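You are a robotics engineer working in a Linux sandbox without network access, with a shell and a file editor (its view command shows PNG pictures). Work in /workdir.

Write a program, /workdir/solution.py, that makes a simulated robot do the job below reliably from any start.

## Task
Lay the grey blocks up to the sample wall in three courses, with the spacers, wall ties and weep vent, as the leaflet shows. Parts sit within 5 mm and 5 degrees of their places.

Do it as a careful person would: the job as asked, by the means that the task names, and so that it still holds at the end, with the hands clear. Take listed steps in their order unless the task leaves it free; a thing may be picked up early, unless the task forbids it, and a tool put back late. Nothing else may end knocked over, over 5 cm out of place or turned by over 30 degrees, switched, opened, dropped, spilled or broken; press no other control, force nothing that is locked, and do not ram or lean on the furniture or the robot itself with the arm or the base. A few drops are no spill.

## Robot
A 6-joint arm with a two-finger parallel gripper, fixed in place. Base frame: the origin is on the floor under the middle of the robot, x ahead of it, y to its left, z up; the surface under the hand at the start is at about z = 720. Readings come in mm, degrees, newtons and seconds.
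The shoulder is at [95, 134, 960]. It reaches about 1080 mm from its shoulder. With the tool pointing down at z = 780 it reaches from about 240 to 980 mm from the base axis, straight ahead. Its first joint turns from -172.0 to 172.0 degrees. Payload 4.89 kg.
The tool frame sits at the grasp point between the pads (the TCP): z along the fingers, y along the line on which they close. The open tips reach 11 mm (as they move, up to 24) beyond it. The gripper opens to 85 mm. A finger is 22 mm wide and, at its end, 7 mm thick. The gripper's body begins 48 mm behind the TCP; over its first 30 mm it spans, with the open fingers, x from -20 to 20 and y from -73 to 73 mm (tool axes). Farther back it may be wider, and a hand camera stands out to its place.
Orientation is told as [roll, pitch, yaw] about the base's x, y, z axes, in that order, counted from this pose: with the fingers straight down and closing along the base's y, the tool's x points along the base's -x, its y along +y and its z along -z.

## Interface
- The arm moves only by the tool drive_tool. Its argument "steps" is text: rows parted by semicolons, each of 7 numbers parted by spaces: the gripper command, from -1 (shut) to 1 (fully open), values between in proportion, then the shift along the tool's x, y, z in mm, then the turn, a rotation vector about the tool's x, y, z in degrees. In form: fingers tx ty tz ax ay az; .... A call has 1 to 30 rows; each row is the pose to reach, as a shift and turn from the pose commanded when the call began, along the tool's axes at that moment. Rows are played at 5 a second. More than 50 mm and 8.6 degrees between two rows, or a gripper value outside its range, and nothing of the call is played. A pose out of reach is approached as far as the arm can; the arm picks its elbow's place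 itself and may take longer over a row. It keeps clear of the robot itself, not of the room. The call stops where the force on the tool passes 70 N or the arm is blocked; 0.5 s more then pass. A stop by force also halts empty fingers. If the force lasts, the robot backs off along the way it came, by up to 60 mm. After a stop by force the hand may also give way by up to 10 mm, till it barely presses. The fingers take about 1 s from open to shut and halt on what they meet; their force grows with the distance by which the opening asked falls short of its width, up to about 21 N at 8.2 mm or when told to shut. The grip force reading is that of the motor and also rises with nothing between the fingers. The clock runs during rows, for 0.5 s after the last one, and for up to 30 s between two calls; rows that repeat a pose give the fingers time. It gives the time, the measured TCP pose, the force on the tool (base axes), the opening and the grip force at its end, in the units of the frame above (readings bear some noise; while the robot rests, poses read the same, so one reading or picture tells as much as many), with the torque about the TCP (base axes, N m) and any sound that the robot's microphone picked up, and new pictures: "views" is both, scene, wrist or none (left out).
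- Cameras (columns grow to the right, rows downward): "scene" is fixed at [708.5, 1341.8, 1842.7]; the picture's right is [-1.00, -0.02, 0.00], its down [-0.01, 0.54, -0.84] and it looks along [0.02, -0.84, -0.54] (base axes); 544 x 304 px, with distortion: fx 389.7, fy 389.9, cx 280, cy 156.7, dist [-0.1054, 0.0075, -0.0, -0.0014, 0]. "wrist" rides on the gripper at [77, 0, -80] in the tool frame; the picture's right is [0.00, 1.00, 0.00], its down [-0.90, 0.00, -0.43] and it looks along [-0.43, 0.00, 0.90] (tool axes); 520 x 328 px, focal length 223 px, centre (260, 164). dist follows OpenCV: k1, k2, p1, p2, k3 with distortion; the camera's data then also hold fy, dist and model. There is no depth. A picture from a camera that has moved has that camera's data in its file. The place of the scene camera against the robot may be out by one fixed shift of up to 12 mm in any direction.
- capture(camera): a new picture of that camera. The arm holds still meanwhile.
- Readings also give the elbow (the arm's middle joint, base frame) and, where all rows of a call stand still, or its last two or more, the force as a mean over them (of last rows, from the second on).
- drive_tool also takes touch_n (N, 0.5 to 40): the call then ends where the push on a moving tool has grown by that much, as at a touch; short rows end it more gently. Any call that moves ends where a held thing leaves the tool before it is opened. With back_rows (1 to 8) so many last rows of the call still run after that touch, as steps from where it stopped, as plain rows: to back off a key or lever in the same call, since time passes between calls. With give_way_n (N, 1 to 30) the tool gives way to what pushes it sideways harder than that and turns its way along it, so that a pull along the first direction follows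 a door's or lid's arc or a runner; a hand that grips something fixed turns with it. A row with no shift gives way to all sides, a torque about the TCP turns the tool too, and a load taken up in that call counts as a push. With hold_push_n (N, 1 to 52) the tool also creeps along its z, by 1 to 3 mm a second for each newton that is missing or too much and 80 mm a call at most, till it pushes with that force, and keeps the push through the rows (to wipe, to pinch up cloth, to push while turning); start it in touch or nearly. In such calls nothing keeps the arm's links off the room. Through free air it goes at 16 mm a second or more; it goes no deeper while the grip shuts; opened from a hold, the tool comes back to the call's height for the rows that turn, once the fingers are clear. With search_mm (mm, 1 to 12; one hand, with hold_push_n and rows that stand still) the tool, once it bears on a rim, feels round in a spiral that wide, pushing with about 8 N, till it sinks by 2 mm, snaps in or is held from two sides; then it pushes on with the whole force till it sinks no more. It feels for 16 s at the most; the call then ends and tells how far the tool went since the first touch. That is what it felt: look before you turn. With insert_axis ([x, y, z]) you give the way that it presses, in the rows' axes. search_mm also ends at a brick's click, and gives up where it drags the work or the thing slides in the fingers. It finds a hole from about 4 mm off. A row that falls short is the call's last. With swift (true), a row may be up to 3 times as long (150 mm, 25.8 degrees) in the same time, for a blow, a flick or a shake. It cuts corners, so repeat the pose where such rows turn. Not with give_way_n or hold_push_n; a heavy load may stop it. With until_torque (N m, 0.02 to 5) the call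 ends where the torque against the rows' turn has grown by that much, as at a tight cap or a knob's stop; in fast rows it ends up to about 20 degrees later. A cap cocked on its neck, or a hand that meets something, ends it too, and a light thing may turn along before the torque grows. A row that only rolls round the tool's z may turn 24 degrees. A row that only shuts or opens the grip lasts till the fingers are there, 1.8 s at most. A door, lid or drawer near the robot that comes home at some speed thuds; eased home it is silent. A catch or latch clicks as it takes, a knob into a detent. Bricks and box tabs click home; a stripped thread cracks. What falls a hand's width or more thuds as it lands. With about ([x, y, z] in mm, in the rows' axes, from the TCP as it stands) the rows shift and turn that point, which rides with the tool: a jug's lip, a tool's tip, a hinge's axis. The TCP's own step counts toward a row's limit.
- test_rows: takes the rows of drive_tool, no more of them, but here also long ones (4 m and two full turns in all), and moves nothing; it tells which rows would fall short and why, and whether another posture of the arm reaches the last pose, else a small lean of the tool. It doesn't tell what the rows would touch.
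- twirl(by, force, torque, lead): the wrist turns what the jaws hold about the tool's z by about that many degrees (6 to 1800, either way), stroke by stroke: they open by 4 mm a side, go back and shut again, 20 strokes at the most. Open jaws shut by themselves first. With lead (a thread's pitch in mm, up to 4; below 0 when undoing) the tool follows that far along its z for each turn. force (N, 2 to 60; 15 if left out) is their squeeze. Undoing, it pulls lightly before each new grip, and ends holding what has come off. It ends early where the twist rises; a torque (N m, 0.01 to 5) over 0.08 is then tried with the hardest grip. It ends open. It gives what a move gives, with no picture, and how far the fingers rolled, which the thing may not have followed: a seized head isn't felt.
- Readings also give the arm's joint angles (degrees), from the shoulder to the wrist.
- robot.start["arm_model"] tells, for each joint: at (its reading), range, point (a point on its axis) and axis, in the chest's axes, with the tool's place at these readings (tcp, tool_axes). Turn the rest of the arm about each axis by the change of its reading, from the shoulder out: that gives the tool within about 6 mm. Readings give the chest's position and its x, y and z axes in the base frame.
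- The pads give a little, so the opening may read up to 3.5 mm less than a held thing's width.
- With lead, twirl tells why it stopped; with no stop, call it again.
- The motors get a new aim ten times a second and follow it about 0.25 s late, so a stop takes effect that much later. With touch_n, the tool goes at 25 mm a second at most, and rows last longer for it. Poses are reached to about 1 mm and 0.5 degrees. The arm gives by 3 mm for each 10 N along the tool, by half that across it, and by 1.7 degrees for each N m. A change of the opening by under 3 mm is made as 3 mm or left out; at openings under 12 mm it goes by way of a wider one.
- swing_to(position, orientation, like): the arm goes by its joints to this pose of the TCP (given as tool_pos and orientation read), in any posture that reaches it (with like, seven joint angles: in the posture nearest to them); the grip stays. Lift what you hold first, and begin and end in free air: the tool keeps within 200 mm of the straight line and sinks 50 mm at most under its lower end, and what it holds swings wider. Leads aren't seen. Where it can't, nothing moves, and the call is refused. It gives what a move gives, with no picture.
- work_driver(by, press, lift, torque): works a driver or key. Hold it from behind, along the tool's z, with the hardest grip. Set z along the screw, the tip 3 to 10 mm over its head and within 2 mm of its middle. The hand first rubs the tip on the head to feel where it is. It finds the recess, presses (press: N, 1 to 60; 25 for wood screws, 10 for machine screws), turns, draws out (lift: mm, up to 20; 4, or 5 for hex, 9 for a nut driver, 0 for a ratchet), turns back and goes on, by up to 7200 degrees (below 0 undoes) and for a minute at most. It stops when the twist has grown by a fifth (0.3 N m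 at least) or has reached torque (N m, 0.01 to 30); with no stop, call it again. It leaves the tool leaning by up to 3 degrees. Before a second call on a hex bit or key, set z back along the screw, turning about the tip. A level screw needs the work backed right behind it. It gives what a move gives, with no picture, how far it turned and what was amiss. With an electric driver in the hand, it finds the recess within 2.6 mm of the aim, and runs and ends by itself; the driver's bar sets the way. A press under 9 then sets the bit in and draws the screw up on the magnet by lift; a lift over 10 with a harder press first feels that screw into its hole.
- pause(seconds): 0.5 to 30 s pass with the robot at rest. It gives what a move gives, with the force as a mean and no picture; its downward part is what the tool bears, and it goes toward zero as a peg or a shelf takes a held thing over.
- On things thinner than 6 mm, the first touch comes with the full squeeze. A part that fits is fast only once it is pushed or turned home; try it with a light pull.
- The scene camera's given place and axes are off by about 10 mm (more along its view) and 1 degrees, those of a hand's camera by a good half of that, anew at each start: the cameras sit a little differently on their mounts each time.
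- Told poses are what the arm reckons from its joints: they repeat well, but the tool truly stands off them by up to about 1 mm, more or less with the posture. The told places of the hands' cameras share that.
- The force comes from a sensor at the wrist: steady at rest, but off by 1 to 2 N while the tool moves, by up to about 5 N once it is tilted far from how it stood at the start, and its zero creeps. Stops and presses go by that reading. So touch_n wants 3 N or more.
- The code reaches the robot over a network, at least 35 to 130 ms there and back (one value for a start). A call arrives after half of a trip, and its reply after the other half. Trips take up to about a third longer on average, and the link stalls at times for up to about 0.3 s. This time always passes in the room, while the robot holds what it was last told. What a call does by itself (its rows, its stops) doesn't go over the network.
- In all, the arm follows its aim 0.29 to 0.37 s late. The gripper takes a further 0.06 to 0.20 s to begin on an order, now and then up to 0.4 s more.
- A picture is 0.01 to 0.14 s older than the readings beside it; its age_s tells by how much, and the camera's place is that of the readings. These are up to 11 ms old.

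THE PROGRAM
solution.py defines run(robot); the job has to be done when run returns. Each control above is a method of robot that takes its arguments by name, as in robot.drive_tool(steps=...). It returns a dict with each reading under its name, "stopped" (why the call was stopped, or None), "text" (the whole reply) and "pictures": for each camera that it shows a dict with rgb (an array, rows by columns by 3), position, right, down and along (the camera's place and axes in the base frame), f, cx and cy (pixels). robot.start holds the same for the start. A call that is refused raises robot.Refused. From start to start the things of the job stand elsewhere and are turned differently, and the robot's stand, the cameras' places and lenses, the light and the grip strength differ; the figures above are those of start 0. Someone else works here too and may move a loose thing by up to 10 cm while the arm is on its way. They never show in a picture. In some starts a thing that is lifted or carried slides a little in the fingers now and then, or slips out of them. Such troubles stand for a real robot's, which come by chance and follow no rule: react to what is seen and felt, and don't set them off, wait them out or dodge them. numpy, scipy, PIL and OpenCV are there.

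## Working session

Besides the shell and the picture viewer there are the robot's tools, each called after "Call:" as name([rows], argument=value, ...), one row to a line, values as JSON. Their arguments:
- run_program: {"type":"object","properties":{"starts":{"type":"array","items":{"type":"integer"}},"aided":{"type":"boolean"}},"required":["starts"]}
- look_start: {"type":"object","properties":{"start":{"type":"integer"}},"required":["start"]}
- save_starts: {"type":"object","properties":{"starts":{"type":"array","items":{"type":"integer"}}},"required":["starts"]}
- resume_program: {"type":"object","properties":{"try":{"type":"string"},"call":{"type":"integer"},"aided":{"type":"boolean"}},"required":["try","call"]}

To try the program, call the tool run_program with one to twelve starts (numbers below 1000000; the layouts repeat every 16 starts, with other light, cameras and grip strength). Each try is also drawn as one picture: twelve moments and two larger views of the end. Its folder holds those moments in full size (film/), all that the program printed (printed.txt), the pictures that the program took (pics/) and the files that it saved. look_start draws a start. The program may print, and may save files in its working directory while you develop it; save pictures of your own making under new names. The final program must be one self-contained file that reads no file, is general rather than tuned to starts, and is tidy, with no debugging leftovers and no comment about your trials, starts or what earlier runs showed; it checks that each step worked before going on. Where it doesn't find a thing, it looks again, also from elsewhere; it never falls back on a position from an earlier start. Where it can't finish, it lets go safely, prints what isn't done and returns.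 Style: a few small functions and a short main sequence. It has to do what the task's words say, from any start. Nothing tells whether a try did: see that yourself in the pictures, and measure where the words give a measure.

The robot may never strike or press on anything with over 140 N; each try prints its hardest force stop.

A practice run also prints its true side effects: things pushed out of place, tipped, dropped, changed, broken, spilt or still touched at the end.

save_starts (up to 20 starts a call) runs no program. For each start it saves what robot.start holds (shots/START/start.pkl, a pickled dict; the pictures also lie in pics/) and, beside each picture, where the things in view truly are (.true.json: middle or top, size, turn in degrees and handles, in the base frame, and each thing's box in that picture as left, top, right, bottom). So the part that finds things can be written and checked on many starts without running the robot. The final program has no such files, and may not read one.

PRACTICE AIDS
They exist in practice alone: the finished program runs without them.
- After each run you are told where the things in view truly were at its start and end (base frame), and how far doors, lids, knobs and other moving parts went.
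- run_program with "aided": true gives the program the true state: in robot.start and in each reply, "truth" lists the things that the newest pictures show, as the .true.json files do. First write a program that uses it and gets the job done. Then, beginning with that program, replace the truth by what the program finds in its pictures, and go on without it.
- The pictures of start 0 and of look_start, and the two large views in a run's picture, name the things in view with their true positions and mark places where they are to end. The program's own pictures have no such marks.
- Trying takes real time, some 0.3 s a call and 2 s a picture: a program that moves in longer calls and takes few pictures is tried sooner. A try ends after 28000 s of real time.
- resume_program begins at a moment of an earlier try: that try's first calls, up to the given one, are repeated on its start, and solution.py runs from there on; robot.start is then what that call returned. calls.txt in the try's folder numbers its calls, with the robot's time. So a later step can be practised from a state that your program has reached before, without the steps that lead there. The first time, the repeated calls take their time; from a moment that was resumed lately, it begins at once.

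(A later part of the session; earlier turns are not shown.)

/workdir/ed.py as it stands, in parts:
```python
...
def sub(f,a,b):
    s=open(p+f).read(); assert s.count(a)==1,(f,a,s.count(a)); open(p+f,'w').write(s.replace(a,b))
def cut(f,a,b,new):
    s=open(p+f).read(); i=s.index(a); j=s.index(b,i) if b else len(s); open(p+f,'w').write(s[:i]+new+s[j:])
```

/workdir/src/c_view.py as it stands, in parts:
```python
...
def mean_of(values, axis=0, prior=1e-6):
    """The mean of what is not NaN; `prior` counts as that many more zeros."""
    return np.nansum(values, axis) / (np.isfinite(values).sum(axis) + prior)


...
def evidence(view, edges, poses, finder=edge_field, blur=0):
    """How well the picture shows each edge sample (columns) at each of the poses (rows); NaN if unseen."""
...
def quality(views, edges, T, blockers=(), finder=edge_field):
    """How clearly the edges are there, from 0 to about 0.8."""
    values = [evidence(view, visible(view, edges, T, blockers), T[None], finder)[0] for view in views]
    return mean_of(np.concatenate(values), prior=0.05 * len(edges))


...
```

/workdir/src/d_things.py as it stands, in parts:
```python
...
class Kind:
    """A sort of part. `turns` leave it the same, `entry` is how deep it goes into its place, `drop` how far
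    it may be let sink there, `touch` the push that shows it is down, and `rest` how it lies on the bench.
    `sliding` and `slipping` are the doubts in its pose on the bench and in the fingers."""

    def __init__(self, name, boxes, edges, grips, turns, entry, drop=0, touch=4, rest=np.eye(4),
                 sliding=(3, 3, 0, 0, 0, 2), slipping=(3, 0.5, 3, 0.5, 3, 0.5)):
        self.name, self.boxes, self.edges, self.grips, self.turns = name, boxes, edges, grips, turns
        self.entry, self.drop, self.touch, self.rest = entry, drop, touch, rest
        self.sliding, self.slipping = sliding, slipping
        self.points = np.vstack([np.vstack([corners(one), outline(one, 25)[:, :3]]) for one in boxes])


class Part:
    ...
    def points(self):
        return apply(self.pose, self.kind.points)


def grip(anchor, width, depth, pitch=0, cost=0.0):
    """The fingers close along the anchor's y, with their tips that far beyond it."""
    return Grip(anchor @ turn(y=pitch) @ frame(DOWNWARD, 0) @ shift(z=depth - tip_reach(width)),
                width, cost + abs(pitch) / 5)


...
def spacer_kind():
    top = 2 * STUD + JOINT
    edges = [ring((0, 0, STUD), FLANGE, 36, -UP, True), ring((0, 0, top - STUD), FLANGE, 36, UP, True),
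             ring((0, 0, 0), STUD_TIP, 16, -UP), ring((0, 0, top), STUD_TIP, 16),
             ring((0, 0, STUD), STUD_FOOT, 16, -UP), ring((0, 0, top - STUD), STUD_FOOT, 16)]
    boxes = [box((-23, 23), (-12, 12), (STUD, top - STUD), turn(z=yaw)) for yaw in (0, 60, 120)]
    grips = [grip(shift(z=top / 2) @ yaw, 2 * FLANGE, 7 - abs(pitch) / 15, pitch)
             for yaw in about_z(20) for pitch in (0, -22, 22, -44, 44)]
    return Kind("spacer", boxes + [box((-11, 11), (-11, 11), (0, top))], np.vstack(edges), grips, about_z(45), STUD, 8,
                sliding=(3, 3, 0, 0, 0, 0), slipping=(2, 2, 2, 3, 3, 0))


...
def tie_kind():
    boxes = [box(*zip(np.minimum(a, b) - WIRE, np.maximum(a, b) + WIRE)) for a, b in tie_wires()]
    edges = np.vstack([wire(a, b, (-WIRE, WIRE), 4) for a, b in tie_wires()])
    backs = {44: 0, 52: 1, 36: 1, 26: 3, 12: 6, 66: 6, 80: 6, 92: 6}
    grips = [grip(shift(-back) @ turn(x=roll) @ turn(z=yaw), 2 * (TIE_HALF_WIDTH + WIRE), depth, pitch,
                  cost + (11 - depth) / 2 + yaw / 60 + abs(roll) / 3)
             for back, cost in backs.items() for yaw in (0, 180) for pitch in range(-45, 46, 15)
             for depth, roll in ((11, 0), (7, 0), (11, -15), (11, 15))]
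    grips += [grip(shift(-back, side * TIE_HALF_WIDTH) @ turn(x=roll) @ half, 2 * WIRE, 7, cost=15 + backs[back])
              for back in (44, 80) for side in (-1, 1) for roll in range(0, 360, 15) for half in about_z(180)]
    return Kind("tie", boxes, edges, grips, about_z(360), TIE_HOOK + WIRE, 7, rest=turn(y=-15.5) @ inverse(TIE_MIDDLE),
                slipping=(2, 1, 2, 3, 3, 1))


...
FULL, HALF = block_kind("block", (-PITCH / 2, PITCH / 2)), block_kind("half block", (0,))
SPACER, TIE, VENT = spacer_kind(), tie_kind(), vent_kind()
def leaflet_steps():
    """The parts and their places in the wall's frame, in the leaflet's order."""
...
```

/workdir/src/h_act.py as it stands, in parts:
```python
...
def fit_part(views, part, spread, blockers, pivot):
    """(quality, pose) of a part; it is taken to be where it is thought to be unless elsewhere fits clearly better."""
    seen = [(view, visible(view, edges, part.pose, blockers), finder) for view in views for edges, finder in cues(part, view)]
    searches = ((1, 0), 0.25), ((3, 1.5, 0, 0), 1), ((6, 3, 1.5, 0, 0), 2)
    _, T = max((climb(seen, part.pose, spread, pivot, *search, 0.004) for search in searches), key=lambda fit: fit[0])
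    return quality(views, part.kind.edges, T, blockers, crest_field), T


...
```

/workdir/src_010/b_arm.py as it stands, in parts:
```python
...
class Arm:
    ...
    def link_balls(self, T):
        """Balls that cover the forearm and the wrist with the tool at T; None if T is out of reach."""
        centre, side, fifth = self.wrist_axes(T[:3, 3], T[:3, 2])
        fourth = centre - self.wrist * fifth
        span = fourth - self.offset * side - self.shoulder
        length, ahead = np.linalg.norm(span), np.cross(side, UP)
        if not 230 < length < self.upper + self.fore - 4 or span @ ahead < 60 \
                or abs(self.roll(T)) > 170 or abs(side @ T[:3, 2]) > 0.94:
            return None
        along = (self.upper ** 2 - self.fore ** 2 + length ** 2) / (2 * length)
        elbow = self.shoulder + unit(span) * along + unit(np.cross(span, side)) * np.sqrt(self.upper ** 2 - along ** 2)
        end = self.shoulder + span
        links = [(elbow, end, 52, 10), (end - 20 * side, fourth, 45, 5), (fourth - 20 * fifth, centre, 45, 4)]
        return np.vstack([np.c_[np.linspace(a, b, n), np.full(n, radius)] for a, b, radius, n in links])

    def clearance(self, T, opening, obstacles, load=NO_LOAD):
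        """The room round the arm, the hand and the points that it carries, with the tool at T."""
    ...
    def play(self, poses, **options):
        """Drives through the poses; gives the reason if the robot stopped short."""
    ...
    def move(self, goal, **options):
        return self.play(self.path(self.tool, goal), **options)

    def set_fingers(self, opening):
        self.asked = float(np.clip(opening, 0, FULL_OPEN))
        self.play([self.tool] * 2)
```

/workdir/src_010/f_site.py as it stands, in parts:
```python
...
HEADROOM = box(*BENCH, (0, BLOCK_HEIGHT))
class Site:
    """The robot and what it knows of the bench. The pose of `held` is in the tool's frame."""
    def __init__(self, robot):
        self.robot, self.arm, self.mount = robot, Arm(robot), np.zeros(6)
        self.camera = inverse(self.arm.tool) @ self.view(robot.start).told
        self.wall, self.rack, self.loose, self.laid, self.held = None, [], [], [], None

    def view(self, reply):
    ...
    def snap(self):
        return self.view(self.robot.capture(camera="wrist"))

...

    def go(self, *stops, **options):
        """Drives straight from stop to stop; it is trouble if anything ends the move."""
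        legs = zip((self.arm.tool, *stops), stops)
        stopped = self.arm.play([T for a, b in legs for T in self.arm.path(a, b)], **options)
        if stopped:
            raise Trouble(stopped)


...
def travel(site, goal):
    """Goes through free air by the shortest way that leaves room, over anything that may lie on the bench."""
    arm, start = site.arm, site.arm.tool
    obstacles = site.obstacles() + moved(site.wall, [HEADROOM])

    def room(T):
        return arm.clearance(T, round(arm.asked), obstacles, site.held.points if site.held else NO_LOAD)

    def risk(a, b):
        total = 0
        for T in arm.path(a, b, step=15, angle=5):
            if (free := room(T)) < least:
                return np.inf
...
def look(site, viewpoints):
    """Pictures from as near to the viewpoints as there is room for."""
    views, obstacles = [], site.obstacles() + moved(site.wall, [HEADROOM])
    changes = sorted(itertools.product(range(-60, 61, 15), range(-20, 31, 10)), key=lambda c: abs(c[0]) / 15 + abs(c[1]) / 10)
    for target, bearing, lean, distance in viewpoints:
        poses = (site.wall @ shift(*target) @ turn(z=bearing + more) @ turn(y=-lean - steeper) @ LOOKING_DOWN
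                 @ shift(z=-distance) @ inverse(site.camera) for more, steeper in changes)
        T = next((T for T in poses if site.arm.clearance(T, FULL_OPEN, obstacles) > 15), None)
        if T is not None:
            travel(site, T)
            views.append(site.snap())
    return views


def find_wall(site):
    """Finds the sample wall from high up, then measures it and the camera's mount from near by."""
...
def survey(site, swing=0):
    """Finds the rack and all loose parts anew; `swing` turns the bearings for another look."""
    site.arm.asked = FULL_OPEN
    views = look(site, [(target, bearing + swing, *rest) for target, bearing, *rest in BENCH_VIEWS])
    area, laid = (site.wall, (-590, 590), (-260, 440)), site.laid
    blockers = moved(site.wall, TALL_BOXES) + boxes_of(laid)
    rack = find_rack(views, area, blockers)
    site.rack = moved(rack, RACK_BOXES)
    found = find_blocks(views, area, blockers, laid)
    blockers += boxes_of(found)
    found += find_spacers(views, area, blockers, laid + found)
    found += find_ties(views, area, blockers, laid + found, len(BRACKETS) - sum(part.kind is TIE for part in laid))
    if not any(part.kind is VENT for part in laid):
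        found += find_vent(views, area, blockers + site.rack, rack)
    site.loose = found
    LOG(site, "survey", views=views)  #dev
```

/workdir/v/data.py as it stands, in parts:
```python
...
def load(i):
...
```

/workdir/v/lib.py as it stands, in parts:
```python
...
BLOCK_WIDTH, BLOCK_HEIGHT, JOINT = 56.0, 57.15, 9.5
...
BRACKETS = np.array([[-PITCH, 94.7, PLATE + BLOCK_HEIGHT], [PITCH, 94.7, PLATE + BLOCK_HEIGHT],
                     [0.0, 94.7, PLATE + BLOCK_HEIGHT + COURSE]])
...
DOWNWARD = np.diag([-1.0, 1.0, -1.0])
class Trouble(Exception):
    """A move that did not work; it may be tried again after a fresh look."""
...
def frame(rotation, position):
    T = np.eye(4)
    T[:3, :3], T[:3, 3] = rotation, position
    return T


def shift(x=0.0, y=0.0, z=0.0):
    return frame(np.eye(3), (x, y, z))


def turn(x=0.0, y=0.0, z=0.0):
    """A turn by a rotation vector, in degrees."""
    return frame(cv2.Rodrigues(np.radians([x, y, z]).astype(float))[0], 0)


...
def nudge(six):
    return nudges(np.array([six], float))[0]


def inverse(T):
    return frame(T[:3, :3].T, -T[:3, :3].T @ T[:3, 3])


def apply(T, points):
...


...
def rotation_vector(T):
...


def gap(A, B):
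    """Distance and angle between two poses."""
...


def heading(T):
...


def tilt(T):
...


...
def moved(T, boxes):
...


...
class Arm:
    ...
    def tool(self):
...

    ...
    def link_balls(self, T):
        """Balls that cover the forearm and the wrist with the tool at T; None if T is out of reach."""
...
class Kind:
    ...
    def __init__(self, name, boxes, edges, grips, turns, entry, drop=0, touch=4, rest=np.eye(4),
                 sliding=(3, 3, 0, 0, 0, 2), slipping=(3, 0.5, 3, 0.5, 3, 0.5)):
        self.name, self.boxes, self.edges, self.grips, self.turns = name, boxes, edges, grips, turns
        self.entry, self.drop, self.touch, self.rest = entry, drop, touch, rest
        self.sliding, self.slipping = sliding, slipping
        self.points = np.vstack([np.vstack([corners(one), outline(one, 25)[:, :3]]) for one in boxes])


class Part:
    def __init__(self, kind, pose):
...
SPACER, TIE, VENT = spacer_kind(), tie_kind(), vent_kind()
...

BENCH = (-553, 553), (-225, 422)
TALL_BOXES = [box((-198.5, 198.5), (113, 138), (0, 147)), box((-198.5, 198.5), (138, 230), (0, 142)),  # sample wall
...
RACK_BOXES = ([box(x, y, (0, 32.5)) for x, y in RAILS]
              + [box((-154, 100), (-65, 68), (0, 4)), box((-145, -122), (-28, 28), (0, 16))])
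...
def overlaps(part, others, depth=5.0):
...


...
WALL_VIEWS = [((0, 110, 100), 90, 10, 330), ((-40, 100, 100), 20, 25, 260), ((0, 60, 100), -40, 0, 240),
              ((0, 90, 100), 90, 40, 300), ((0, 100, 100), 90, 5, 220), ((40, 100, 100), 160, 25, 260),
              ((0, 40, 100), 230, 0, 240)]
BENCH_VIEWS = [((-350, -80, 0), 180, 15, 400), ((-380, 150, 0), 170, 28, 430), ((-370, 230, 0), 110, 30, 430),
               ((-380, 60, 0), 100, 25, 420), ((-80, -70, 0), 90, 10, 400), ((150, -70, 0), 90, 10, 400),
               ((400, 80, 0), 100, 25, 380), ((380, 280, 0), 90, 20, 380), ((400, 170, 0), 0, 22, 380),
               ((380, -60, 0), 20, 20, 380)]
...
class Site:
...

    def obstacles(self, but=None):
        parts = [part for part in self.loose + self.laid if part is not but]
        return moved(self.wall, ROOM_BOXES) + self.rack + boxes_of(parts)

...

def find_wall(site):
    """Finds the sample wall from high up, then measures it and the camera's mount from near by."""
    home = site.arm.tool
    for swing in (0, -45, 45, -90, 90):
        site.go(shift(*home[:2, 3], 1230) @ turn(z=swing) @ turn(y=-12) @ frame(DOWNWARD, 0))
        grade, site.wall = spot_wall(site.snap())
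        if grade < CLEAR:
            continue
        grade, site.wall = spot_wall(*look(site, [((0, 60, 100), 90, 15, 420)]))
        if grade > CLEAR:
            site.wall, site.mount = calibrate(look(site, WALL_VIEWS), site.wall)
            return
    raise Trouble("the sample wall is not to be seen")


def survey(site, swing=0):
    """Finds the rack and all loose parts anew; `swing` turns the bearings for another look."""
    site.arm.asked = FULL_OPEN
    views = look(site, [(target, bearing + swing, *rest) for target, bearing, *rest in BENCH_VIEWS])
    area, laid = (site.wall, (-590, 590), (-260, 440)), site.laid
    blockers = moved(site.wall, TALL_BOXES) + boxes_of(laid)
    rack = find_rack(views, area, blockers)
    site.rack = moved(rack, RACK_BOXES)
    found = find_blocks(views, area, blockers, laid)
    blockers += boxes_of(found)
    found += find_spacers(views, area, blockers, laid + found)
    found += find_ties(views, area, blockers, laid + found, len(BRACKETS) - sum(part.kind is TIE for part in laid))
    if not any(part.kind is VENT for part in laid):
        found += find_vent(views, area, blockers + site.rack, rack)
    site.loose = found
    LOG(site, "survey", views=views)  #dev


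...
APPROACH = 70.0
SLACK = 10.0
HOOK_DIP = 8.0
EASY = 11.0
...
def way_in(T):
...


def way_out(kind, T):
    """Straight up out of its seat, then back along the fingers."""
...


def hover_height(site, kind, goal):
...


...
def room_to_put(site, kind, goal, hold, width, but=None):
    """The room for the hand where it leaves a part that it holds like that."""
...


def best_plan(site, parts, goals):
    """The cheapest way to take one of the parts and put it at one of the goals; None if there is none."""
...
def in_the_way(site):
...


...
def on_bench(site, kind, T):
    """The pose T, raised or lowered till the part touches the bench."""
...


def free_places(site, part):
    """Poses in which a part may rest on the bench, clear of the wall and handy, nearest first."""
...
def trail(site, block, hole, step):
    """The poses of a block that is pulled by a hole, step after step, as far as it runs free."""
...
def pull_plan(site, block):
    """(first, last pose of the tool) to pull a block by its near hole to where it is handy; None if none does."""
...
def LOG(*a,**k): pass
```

```bash
cd /workdir && python3 - <<'E'
from ed import *
sub('b_arm.py','''        links = [(elbow, end, 52, 10), (end - 20 * side, fourth, 45, 5), (fourth - 20 * fifth, centre, 45, 4)]
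''','''        links = [(elbow, end, 52, 10), (elbow + 80 * side, end, 56, 10), (end - 36 * side, fourth, 50, 6),
                 (fourth - 30 * fifth, centre, 48, 5), (centre - 30 * T[:3, 2], centre, 48, 2)]
''')
sub('d_things.py','''    `sliding` and `slipping` are the doubts in its pose on the bench and in the fingers."""

    def __init__(self, name, boxes, edges, grips, turns, entry, drop=0, touch=4, rest=np.eye(4),
                 sliding=(3, 3, 0, 0, 0, 2), slipping=(3, 0.5, 3, 0.5, 3, 0.5)):
''','''    `sliding` and `slipping` are the doubts in its pose on the bench and in the tool's frame, and `plain` is
    the least quality of a true fit from near by."""

    def __init__(self, name, boxes, edges, grips, turns, entry, drop=0, touch=4, rest=np.eye(4),
                 sliding=(3, 3, 0, 0, 0, 2), slipping=(3, 0.4, 3, 0.4, 4, 0.4), plain=0.37):
''')
sub('d_things.py','self.sliding, self.slipping = sliding, slipping','self.sliding, self.slipping, self.plain = sliding, slipping, plain')
sub('d_things.py','sliding=(3, 3, 0, 0, 0, 0), slipping=(2, 2, 2, 3, 3, 0))','sliding=(3, 3, 0, 0, 0, 0), slipping=(3, 0.4, 3, 1, 4, 0), plain=0.2)')
sub('d_things.py','slipping=(2, 1, 2, 3, 3, 1))','slipping=(3, 0.4, 3, 2, 4, 0.4), plain=0.3)')
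sub('f_site.py','''        self.wall, self.rack, self.loose, self.laid, self.held = None, [], [], [], None
''','''        self.wall, self.rack, self.loose, self.laid, self.held, self.surveyed = None, [], [], [], None, False
''')
sub('f_site.py','''    site.loose = found
''','''    site.loose, site.surveyed = found, True
''')
cut('h_act.py','''    return quality(views, part.kind.edges, T, blockers, crest_field), T''',None,'''    return mean_of(np.hstack([evidence(view, edges, T[None], finder)[0] for view, edges, finder in seen]), prior=5), T


def confirm(site, part, views, spread, within):
    """Measures a part again; it is trouble if it is not there any more."""
    grade, T = fit_part(views, part, spread, site.obstacles(part), shift(*part.kind.points.mean(0)))
    LOG(site, "confirm", part, views, T, grade)  #dev
    if grade < part.kind.plain or np.linalg.norm(Part(part.kind, T).points - part.points, axis=1).mean() > within:
        raise Trouble(f"the {part.kind.name} is not where it was")
    part.pose = T


def inspect(site, part):
    """Measures a part from three sides if it is thin or lies askew; tells whether it did."""
    if part.kind not in (TIE, VENT) and tilt(part.pose) < 5:
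        return False
    target = apply(inverse(site.wall), part.points.mean(0))
    views = look(site, [(target, bearing, 25, 210) for bearing in (10, 90, 170)])
    confirm(site, part, views, (2, 2, 3, 4, 3, 2), 10)
    return True


def take(site, plan):
    """Comes to the part, sees that it is still between the fingers, shuts them and lifts it out."""
    part, arm, kind = plan.part, site.arm, plan.part.kind
    arm.asked = plan.opening
    travel(site, way_in(part.pose @ plan.grip.pose)[0])
    confirm(site, part, [site.snap()], kind.sliding, 8)
    site.go(part.pose @ plan.grip.pose @ shift(z=20 - APPROACH))
    site.go(part.pose @ plan.grip.pose, touch_n=5)
    confirm(site, part, [site.snap()], kind.sliding, 4)
    off = inverse(arm.tool) @ part.pose @ plan.grip.pose
    arm.set_fingers(0)
    LOG(site, f"shut {arm.opening}")  #dev
    if abs(arm.opening + 1 - plan.grip.width) > 5:
        raise Trouble(f"the {kind.name} is not in the fingers")
    site.loose.remove(part)
    site.held = Part(kind, shift(off[0, 3], 0, off[2, 3]) @ turn(y=rotation_vector(off)[1]) @ inverse(plan.grip.pose))
    site.go(*way_out(kind, arm.tool))


def measure_held(site):
    """Sees how the part sits in the fingers now, and gives its pose."""
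    view, held = site.snap(), site.held
    for pitches in ((0,), (0, -12, 12, -25, 25, -40, 40)):
        holds = [turn(y=pitch) @ held.pose for pitch in pitches]
        grade, T = max((fit_part([view], Part(held.kind, view.tool @ hold), held.kind.slipping, site.obstacles(),
                                 inverse(hold)) for hold in holds), key=lambda fit: fit[0])
        LOG(site, "held", Part(held.kind, view.tool @ held.pose), [view], T, grade)  #dev
        if grade > held.kind.plain:
            held.pose = inverse(view.tool) @ T
            break
    return view.tool @ held.pose


def is_seated(kind, T, goal):
    offsets = Part(kind, T).points - Part(kind, goal).points
    return np.linalg.norm(offsets.mean(0)[:2]) < 4.5 and offsets[:, 2].mean() < kind.drop + 3 and np.ptp(offsets[:, 2]) < 8


def release(site):
    """Opens the fingers a little and draws them back."""
    site.arm.set_fingers(site.arm.opening + SLACK)
    site.held = None
    site.go(site.arm.tool @ shift(z=-APPROACH))


def carry(site, goal):
    """Brings the held part above a place and sees how it is held."""
    travel(site, shift(z=hover_height(site, site.held.kind, goal)) @ goal @ inverse(site.held.pose))
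    measure_held(site)


def lower(site, goal):
    """Lowers the held part till it touches."""
    arm, held, kind = site.arm, site.held, site.held.kind
    if room_to_put(site, kind, goal, held.pose, round(arm.opening)) < -1:
        raise Trouble(f"the {kind.name} has slid too far in the fingers")
    target = goal @ inverse(held.pose)
    site.go(shift(z=kind.entry + 8) @ target)
    site.go(shift(z=kind.entry + 4) @ target)
    stopped = arm.move(shift(z=-kind.touch / 2) @ target, touch_n=kind.touch)
    LOG(site, f"down {stopped and stopped[:60]} {(inverse(target) @ arm.tool)[:3, 3].round(1)}")  #dev
    if not arm.is_holding():
        raise Trouble(f"the {kind.name} has slipped out")


def put(site, goal):
    """Sets the held part into its place, trying beside it if it rides on something, and lets go."""
    kind = site.held.kind
    carry(site, goal)
    for x, y in ((0, 0), (0, 0), (2, 0), (-2, 0), (0, 2), (0, -2)):
        lower(site, goal @ shift(x, y))
        if is_seated(kind, measure_held(site), goal):
            return release(site)
        site.go(shift(z=kind.entry + 12) @ goal @ inverse(site.held.pose))
        measure_held(site)
    raise Trouble(f"the {kind.name} does not go into its place")


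def set_down(site, goal):
    """Leaves the held part on the bench."""
    part = Part(site.held.kind, goal)
    carry(site, goal)
    lower(site, goal)
    release(site)
    site.loose.append(part)


def set_aside(site, part):
    """Moves a loose part to a free place, right way up or so nearly that it falls that way."""
    inspect(site, part)
    places = list(itertools.islice(free_places(site, part), 24))
    for roll in (0, 30, -30):
        if plan := best_plan(site, [part], [on_bench(site, part.kind, T @ turn(x=roll)) for T in places]):
            take(site, plan)
            site.surveyed = not roll
            return set_down(site, plan.goal)
    raise Trouble(f"a {part.kind.name} cannot be taken where it lies")


def pull(site, block, first, last):
    """Hooks a block by a hole and pulls it along the bench."""
    site.arm.asked, site.surveyed = 0, False
    travel(site, first @ shift(z=-APPROACH))
    confirm(site, block, [site.snap()], block.kind.sliding, 4)
    site.go(shift(z=HOOK_DIP + 6) @ first)
    site.go(first, touch_n=6)
    site.go(last, touch_n=25)
    site.go(site.arm.tool @ shift(z=-APPROACH))


def choose(site, parts, goals):
    """The plan for the farthest part that is easy to lay, as the growing wall will bar the way to it.
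    A block that is not easy is pulled nearer instead; then there is no plan yet."""
    for part in sorted(parts, key=lambda part: -np.linalg.norm(part.pose[:3, 3] - site.arm.shoulder)):
        plan = best_plan(site, [part], goals)
        if plan and plan.cost < EASY:
            return plan
        if part.kind in (FULL, HALF) and (ends := pull_plan(site, part)):
            LOG(site, f"pull {apply(inverse(site.wall), part.pose[:3, 3]).round()} tilt {tilt(ends[0]):.0f} by {((ends[1] - ends[0])[:3, 3] @ site.wall[:3, :3]).round()}")  #dev
            return pull(site, part, *ends)
    return best_plan(site, parts, goals) or set_aside(site, parts[0])


def advance(site, kind, goal):
    """Does the next thing that is needed to lay a part; true once it is laid."""
    goals = [goal @ same for same in kind.turns]
    parts = [part for part in site.loose if part.kind is kind]
    for part in in_the_way(site)[:1]:
        return set_aside(site, part)
    if not parts:
        raise Trouble(f"no {kind.name} is to be seen")
    plan = choose(site, parts, goals)
    if plan and inspect(site, plan.part):
        plan = best_plan(site, [plan.part], goals)
    if plan is None:
        return False
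    LOG(site, f"plan {kind.name} cost {plan.cost:.1f} open {plan.opening} tilt {tilt(plan.part.pose @ plan.grip.pose):.0f}")  #dev
    take(site, plan)
    put(site, plan.goal)
    part = Part(kind, plan.goal)
    confirm(site, part, [site.snap()], (2, 2, 1, 0, 0, kind.sliding[5]), 4)
    site.laid.append(part)
    return True


def get_clear(site):
    """Sets down what is still held and draws the hand back."""
    if site.held and site.arm.is_holding():
        kind = site.held.kind
        site.go(*way_out(kind, site.arm.tool))
        for goal in free_places(site, Part(kind, measure_held(site))):
            if room_to_put(site, kind, goal, site.held.pose, round(site.arm.opening)) > 1:
                return set_down(site, goal)
        site.arm.move(shift(z=-300) @ site.arm.tool, touch_n=kind.touch)
    if site.held or site.arm.clearance(site.arm.tool, round(site.arm.opening), site.airspace()) < 10:
        release(site)


def lay(site, kind, goal):
    for attempt in range(12):
        try:
            if not site.surveyed:
                get_clear(site)
                survey(site, (0, 25, -25)[attempt % 3])
            if advance(site, kind, goal):
                return
        except Trouble as trouble:
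            print(f"looking again: {trouble}")
            site.surveyed = False
    raise Trouble(f"the {kind.name} could not be laid")


def run(robot):
    site, steps = Site(robot), leaflet_steps()
    try:
        find_wall(site)
        for kind, place in steps:
            lay(site, kind, site.wall @ place)
    except Trouble as trouble:
        print(f"stopped: {trouble}; not laid:", ", ".join(kind.name for kind, _ in steps[len(site.laid):]))
''')
sub('b_arm.py','''        self.play([self.tool] * 2)
''','''        self.play([self.tool] * 2)

    def is_holding(self):
        if "before it was opened" in self.reply["text"]:
            self.set_fingers(0)
        return self.opening > 2
''')
sub('f_site.py','''    def go(self, *stops''','''    def airspace(self):
        """The obstacles, and the layer over the bench in which anything may lie."""
        return self.obstacles() + moved(self.wall, [HEADROOM])

    def go(self, *stops''')
sub('f_site.py','''    arm, start = site.arm, site.arm.tool
    obstacles = site.obstacles() + moved(site.wall, [HEADROOM])
''','''    arm, start, obstacles = site.arm, site.arm.tool, site.airspace()
''')
sub('f_site.py','views, obstacles = [], site.obstacles() + moved(site.wall, [HEADROOM])','views, obstacles = [], site.airspace()')
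E
grep -n "TIE_LINES =" src/*.py; head -c 1500 runs/010_start1/calls.txt; grep -n "stopped\|leav" runs/010_start1/calls.txt | head -5
```

```text
src/e_find.py:56:TIE_LINES = np.vstack([wire(a, b, spacing=spacing) for (a, b), spacing in zip(tie_wires(), (8, 5, 2, 5, 8))])
1 1.9 s drive_tool
2 2.0 s capture
3 5.6 s drive_tool
4 5.7 s capture
5 8.5 s drive_tool
6 8.6 s capture
7 11.7 s drive_tool
8 11.8 s capture
9 14.8 s drive_tool
10 14.9 s capture
11 19.9 s drive_tool
12 20.0 s capture
13 22.1 s drive_tool
14 22.2 s capture
15 25.3 s drive_tool
16 25.4 s capture
17 28.6 s drive_tool
18 28.7 s capture
19 34.0 s drive_tool
20 34.1 s capture
21 36.4 s drive_tool
22 36.5 s capture
23 39.0 s drive_tool
24 39.2 s capture
25 40.9 s drive_tool
26 41.0 s capture
27 43.7 s drive_tool
28 43.8 s capture
29 46.2 s drive_tool
30 46.3 s capture
31 49.0 s drive_tool
32 49.1 s capture
33 51.5 s drive_tool
34 51.6 s capture
35 55.3 s drive_tool
36 55.5 s capture
37 58.0 s drive_tool
38 58.1 s capture
39 85.7 s drive_tool
40 85.8 s capture
41 87.2 s drive_tool
42 90.1 s drive_tool
43 90.2 s capture
44 92.5 s drive_tool
45 94.6 s drive_tool
46 97.2 s drive_tool
47 97.3 s capture
48 98.9 s drive_tool
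49 100.2 s drive_tool
50 101.9 s drive_tool
51 102.0 s capture
52 103.4 s drive_tool
53 103.5 s capture
54 105.0 s drive_tool
55 106.4 s drive_tool
56 108.1 s drive_tool
57 108.2 s capture
58 109.8 s drive_tool
59 111.3 s drive_tool
60 116.1 s drive_tool
61 116.2 s capture
62 117.6 s drive_tool
63 120.5 s drive_tool
64 120.6 s capture
65 122.4 s drive_tool
66 124.5 s drive_tool
67 128.9 s drive_tool
68 129.0 s capture
69 130.6 s drive_tool
70 131.9 s drive_tool
71 133.8 s drive_tool
72 133.9 s capture
73 135.3 s drive_tool
74 136.8 s drive_tool
75 136.9 s capture
76 
```

```bash
cd /workdir && python3 - <<'E'
from ed import *
sub('b_arm.py','''        if "before it was opened" in self.reply["text"]:
            self.set_fingers(0)
''','''        self.set_fingers(0)
''')
sub('h_act.py','''def get_clear(site):''','''def is_laid(site, kind, goal):
    """Whether a part that has gone missing is in its place after all; then it is counted as laid."""
    part = Part(kind, goal)
    site.loose = [other for other in site.loose if other.kind is not kind or not overlaps(other, [part], 0)]
    if sum(other.kind is kind for other in site.loose) >= site.wanted(kind):
        return False
    grade, T = fit_part(look_at(site, part), part, (2, 2, 2, 1, 1, 1), site.obstacles(), part.kind.middle)
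    LOG(site, "is_laid", part, [], T, grade)  #dev
    if grade > kind.plain + 0.05 and abs(Part(kind, T).points - part.points).max() < 4:
        site.laid.append(Part(kind, T))
        return True
    return False


def get_clear(site):''')
sub('h_act.py','''                survey(site, (0, 25, -25)[attempt % 3])
''','''                survey(site, (0, 25, -25)[attempt % 3])
                if attempt and is_laid(site, kind, goal):
                    return
''')
sub('h_act.py','''    target = apply(inverse(site.wall), part.points.mean(0))
    views = look(site, [(target, bearing, 25, 210) for bearing in (10, 90, 170)])
    confirm(site, part, views, (2, 2, 3, 4, 3, 2), 10)
''','''    confirm(site, part, look_at(site, part), (2, 2, 3, 4, 3, 2), 10)
''')
sub('h_act.py','site.obstacles(part), shift(*part.kind.points.mean(0)))','site.obstacles(part), part.kind.middle)')
sub('d_things.py','''for one in boxes])

''','''for one in boxes])
        self.middle = shift(*self.points.mean(0))

''')
sub('f_site.py','''def find_wall(site):''','''def look_at(site, part):
    target = apply(inverse(site.wall), part.points.mean(0))
    return look(site, [(target, bearing, 25, 210) for bearing in (10, 90, 170)])


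def find_wall(site):''')
sub('f_site.py','''    def obstacles(self, but''','''    def wanted(self, kind):
        """How many parts of a kind are still to be laid."""
        return sum(other is kind for other, _ in STEPS[len(self.laid):])

    def obstacles(self, but''')
sub('f_site.py','len(BRACKETS) - sum(part.kind is TIE for part in laid))','site.wanted(TIE))')
sub('f_site.py','if not any(part.kind is VENT for part in laid):','if site.wanted(VENT):')
sub('d_things.py','BENCH = (-553','STEPS = leaflet_steps()\nBENCH = (-553')
sub('h_act.py','site, steps = Site(robot), leaflet_steps()','site = Site(robot)')
sub('h_act.py','for kind, place in steps:','for kind, place in STEPS:')
sub('h_act.py','in steps[len','in STEPS[len')
E
./build.sh dev; cd v; cat > fake.py <<'E'
import lib
from data import *
KINDS={k.name:k for k in (FULL,HALF,SPACER,TIE,VENT)}
P=pickle.load(open('parts.pkl','rb'))
class Fake:
    def __init__(s,i):
        s.start=pickle.load(open(f'../shots/{i}/start.pkl','rb')); s.r=dict(s.start); s.rows=0; s.site=None; s.width=0
    def drive_tool(s,steps,**o):
        rows=np.array([list(map(float,r.split())) for r in steps.split(';')]); T=s.site.arm.tool; s.rows+=len(rows)
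        prev=np.eye(4)
        for r in rows:
            N=nudge(r[1:]); g=gap(prev,N); assert g[0]<50 and g[1]<8.6,g; prev=N
            if s.site.arm.link_balls(T@N) is None: print('    !! out of reach')
        T=T@N
        s.r=dict(s.r,tool_pos=T[:3,3],orientation=Rotation.from_matrix(T[:3,:3]@DOWNWARD.T).as_euler('xyz',degrees=True),opening=max((rows[-1,0]+1)/2*85,s.width),stopped=None)
        return s.r
    def capture(s,camera): return s.r
O={k:getattr(lib,k) for k in ('take','set_down','pull','release')}
def sim(i,verbose=True,perturb=None):
    r=Fake(i); site=Site(r); r.site=site; site.wall=P[i]['wall']; site.rack=moved(P[i]['rack'],RACK_BOXES)
    site.loose=[Part(KINDS[n],T) for n,T in P[i]['parts']]
    for p in site.loose:
        low=p.points[:,2].min()-site.wall[2,3]
        if p.kind is TIE and low<0: p.pose=shift(z=-low)@p.pose
    if perturb: perturb(site)
    lib.confirm=lambda *a:None; lib.is_laid=lambda *a:False
    lib.measure_held=lambda site: site.arm.tool@site.held.pose
    def take(site,plan):
        r.width=plan.grip.width; T=plan.part.pose@plan.grip.pose
        if verbose and (plan.cost>10 or tilt(T)>31): print(f'   {len(site.laid)} {plan.part.kind.name} at',apply(inverse(site.wall),plan.part.pose[:3,3]).round(),f'cost {plan.cost:.1f} gripcost {plan.grip.cost:.1f} open {plan.opening:.0f} tilt {tilt(T):.0f}')
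        O['take'](site,plan)
    def release(site): O['release'](site); r.width=0
    def set_down(site,goal):
        O['set_down'](site,goal); p=site.loose[-1]
        if p.kind is TIE and abs(goal[2,1])>0.3: print("   rolled"); p.pose=on_bench(site,TIE,goal@turn(x=-np.degrees(np.arcsin(goal[2,1]))))
        if verbose: print('   aside',p.kind.name,apply(inverse(site.wall),goal[:3,3]).round())
    def pull(site,b,first,last):
        O['pull'](site,b,first,last); way=(last-first)[:3,3]; n=round(np.linalg.norm(way)/12)
        hole=min([np.array([x,0,BLOCK_HEIGHT]) for x in ((-50.8,50.8) if b.kind is FULL else (0,))],key=lambda h:np.linalg.norm(apply(b.pose,h)-first[:3,3]))
        a=inverse(site.wall)@b.pose; b.pose=list(trail(site,b,hole,way/n))[n-1]; c=inverse(site.wall)@b.pose
        print('   pull',len(site.laid),b.kind.name,a[:2,3].round(),round(heading(a)),'->',c[:2,3].round(),round(heading(c)),'lean',round(tilt(first)),(way@site.wall[:3,:3]).round())
    def survey(site,swing=0):
        site.arm.asked=85; r.width=0; site.surveyed=True
        v=look(site,[(t,b+swing,*x) for t,b,*x in BENCH_VIEWS])
        if len(v)<10: print('   views',len(v))
    lib.take,lib.release,lib.set_down,lib.pull,lib.survey=take,release,set_down,pull,survey
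    t=time.time()
    try:
        site.go(shift(*site.arm.tool[:2,3],1230)@turn(y=-12)@frame(DOWNWARD,0)); look(site,[((0, 60, 100), 90, 15, 420)]); v=look(site,WALL_VIEWS)
        for kind,place in STEPS: lay(site,kind,site.wall@place)
    except Trouble as e: print('   FAILED',e)
    print(i,'laid',len(site.laid),'rows',r.rows,f'{time.time()-t:.0f}s',flush=True)
Site.snap=lambda s:1
if __name__=='__main__':
    for i in map(int,sys.argv[1:]): sim(i)
E
(timeout 570 python3 fake.py 0 1 2 3 4 5 6 7 > o1.txt 2>&1 &  timeout 570 python3 fake.py 8 9 11 13 14 15 > o2.txt 2>&1; wait); cat o1.txt o2.txt | uniq | cut -c1-150
```

```text
1327 ../solution.py
   aside spacer [ 420. -140.    0.]
   pull 1 block [-377.  243.] 0 -> [-357.  179.] -39 lean 30 [  8. -96.   0.]
   7 tie at [248.  22.  33.] cost 12.4 gripcost 8.0 open 63 tilt 21
   8 tie at [394. 301.  32.] cost 12.8 gripcost 8.0 open 63 tilt 21
   pull 10 half block [315. 286.] 83 -> [336. 243.] 83 lean 30 [ 21. -43.   0.]
   16 tie at [246.  97.  33.] cost 23.0 gripcost 15.0 open 14 tilt 21
0 laid 19 rows 2012 71s
   aside spacer [  90. -110.    0.]
   0 block at [-343.  164.    0.] cost 10.0 gripcost 6.0 open 82 tilt 30
   16 tie at [453.  94.  35.] cost 11.5 gripcost 8.0 open 46 tilt 0
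1 laid 19 rows 1674 63s
   aside spacer [  -0. -110.    0.]
   aside spacer [-120. -170.    0.]
   aside tie [-188. -170.   32.]
   0 block at [-386.  217.    0.] cost 10.1 gripcost 6.0 open 82 tilt 30
   8 tie at [492. 138.  47.] cost 15.0 gripcost 6.0 open 63 tilt 12
   16 tie at [349. 196.  34.] cost 17.4 gripcost 15.0 open 31 tilt 17
2 laid 19 rows 1842 110s
   aside spacer [-240. -140.    0.]
   pull 1 block [-338.  270.] 117 -> [-312.  155.] 105 lean 30 [  16. -119.    0.]
3 laid 19 rows 1866 82s
   pull 9 block [-361.  231.] 177 -> [-338.  146.] 132 lean 37 [   7. -120.    0.]
   16 tie at [526. 217.  33.] cost 12.5 gripcost 9.0 open 63 tilt 25
4 laid 19 rows 1757 66s
   aside spacer [ -90. -170.    0.]
   aside spacer [-180. -170.    0.]
   pull 0 block [-309.  232.] 143 -> [-340.  201.] 111 lean 30 [-54. -48.   0.]
5 laid 19 rows 1875 106s
   pull 9 block [-393.  -43.] 0 -> [-352.  -26.] 10 lean 30 [40. 27.  0.]
   16 tie at [442. 134.  36.] cost 18.2 gripcost 15.0 open 21 tilt 4
6 laid 19 rows 1806 57s
   aside spacer [-300.  -80.    0.]
   pull 0 block [-318.  221.] 175 -> [-346.  149.] 124 lean 37 [ -50. -109.    0.]
   15 spacer at [235. 218.   0.] cost 21.0 gripcost 8.8 open 76 tilt 44
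8 laid 19 rows 1769 65s
   aside spacer [-270. -140.    0.]
   16 tie at [325. 162.  39.] cost 16.7 gripcost 11.0 open 53 tilt 12
9 laid 19 rows 1683 71s
   pull 1 block [-368.  226.] 59 -> [-339.  156.] 91 lean 30 [ 57. -77.   0.]
11 laid 19 rows 1731 59s
   aside spacer [ -60. -140.    0.]
   aside spacer [ 210. -170.    0.]
   pull 0 block [-351.  274.] 41 -> [-379.  213.] 56 lean 30 [-18. -70.   0.]
13 laid 19 rows 1885 110s
   aside tie [502. 250.  32.]
   pull 0 block [-338.  212.] 8 -> [-390.  166.] -28 lean 30 [-58. -77.   0.]
   16 tie at [383. 200.  33.] cost 11.1 gripcost 8.0 open 63 tilt 2
14 laid 19 rows 1971 80s
   aside spacer [ 210. -140.    0.]
   aside spacer [-180. -140.    0.]
   pull 0 block [-485.  135.] 88 -> [-422.  113.] 126 lean 30 [ 95. -13.   0.]
   pull 0 block [-319.  226.] 163 -> [-348.  191.] 131 lean 30 [-44. -57.   0.]
15 laid 19 rows 1975 113s
```

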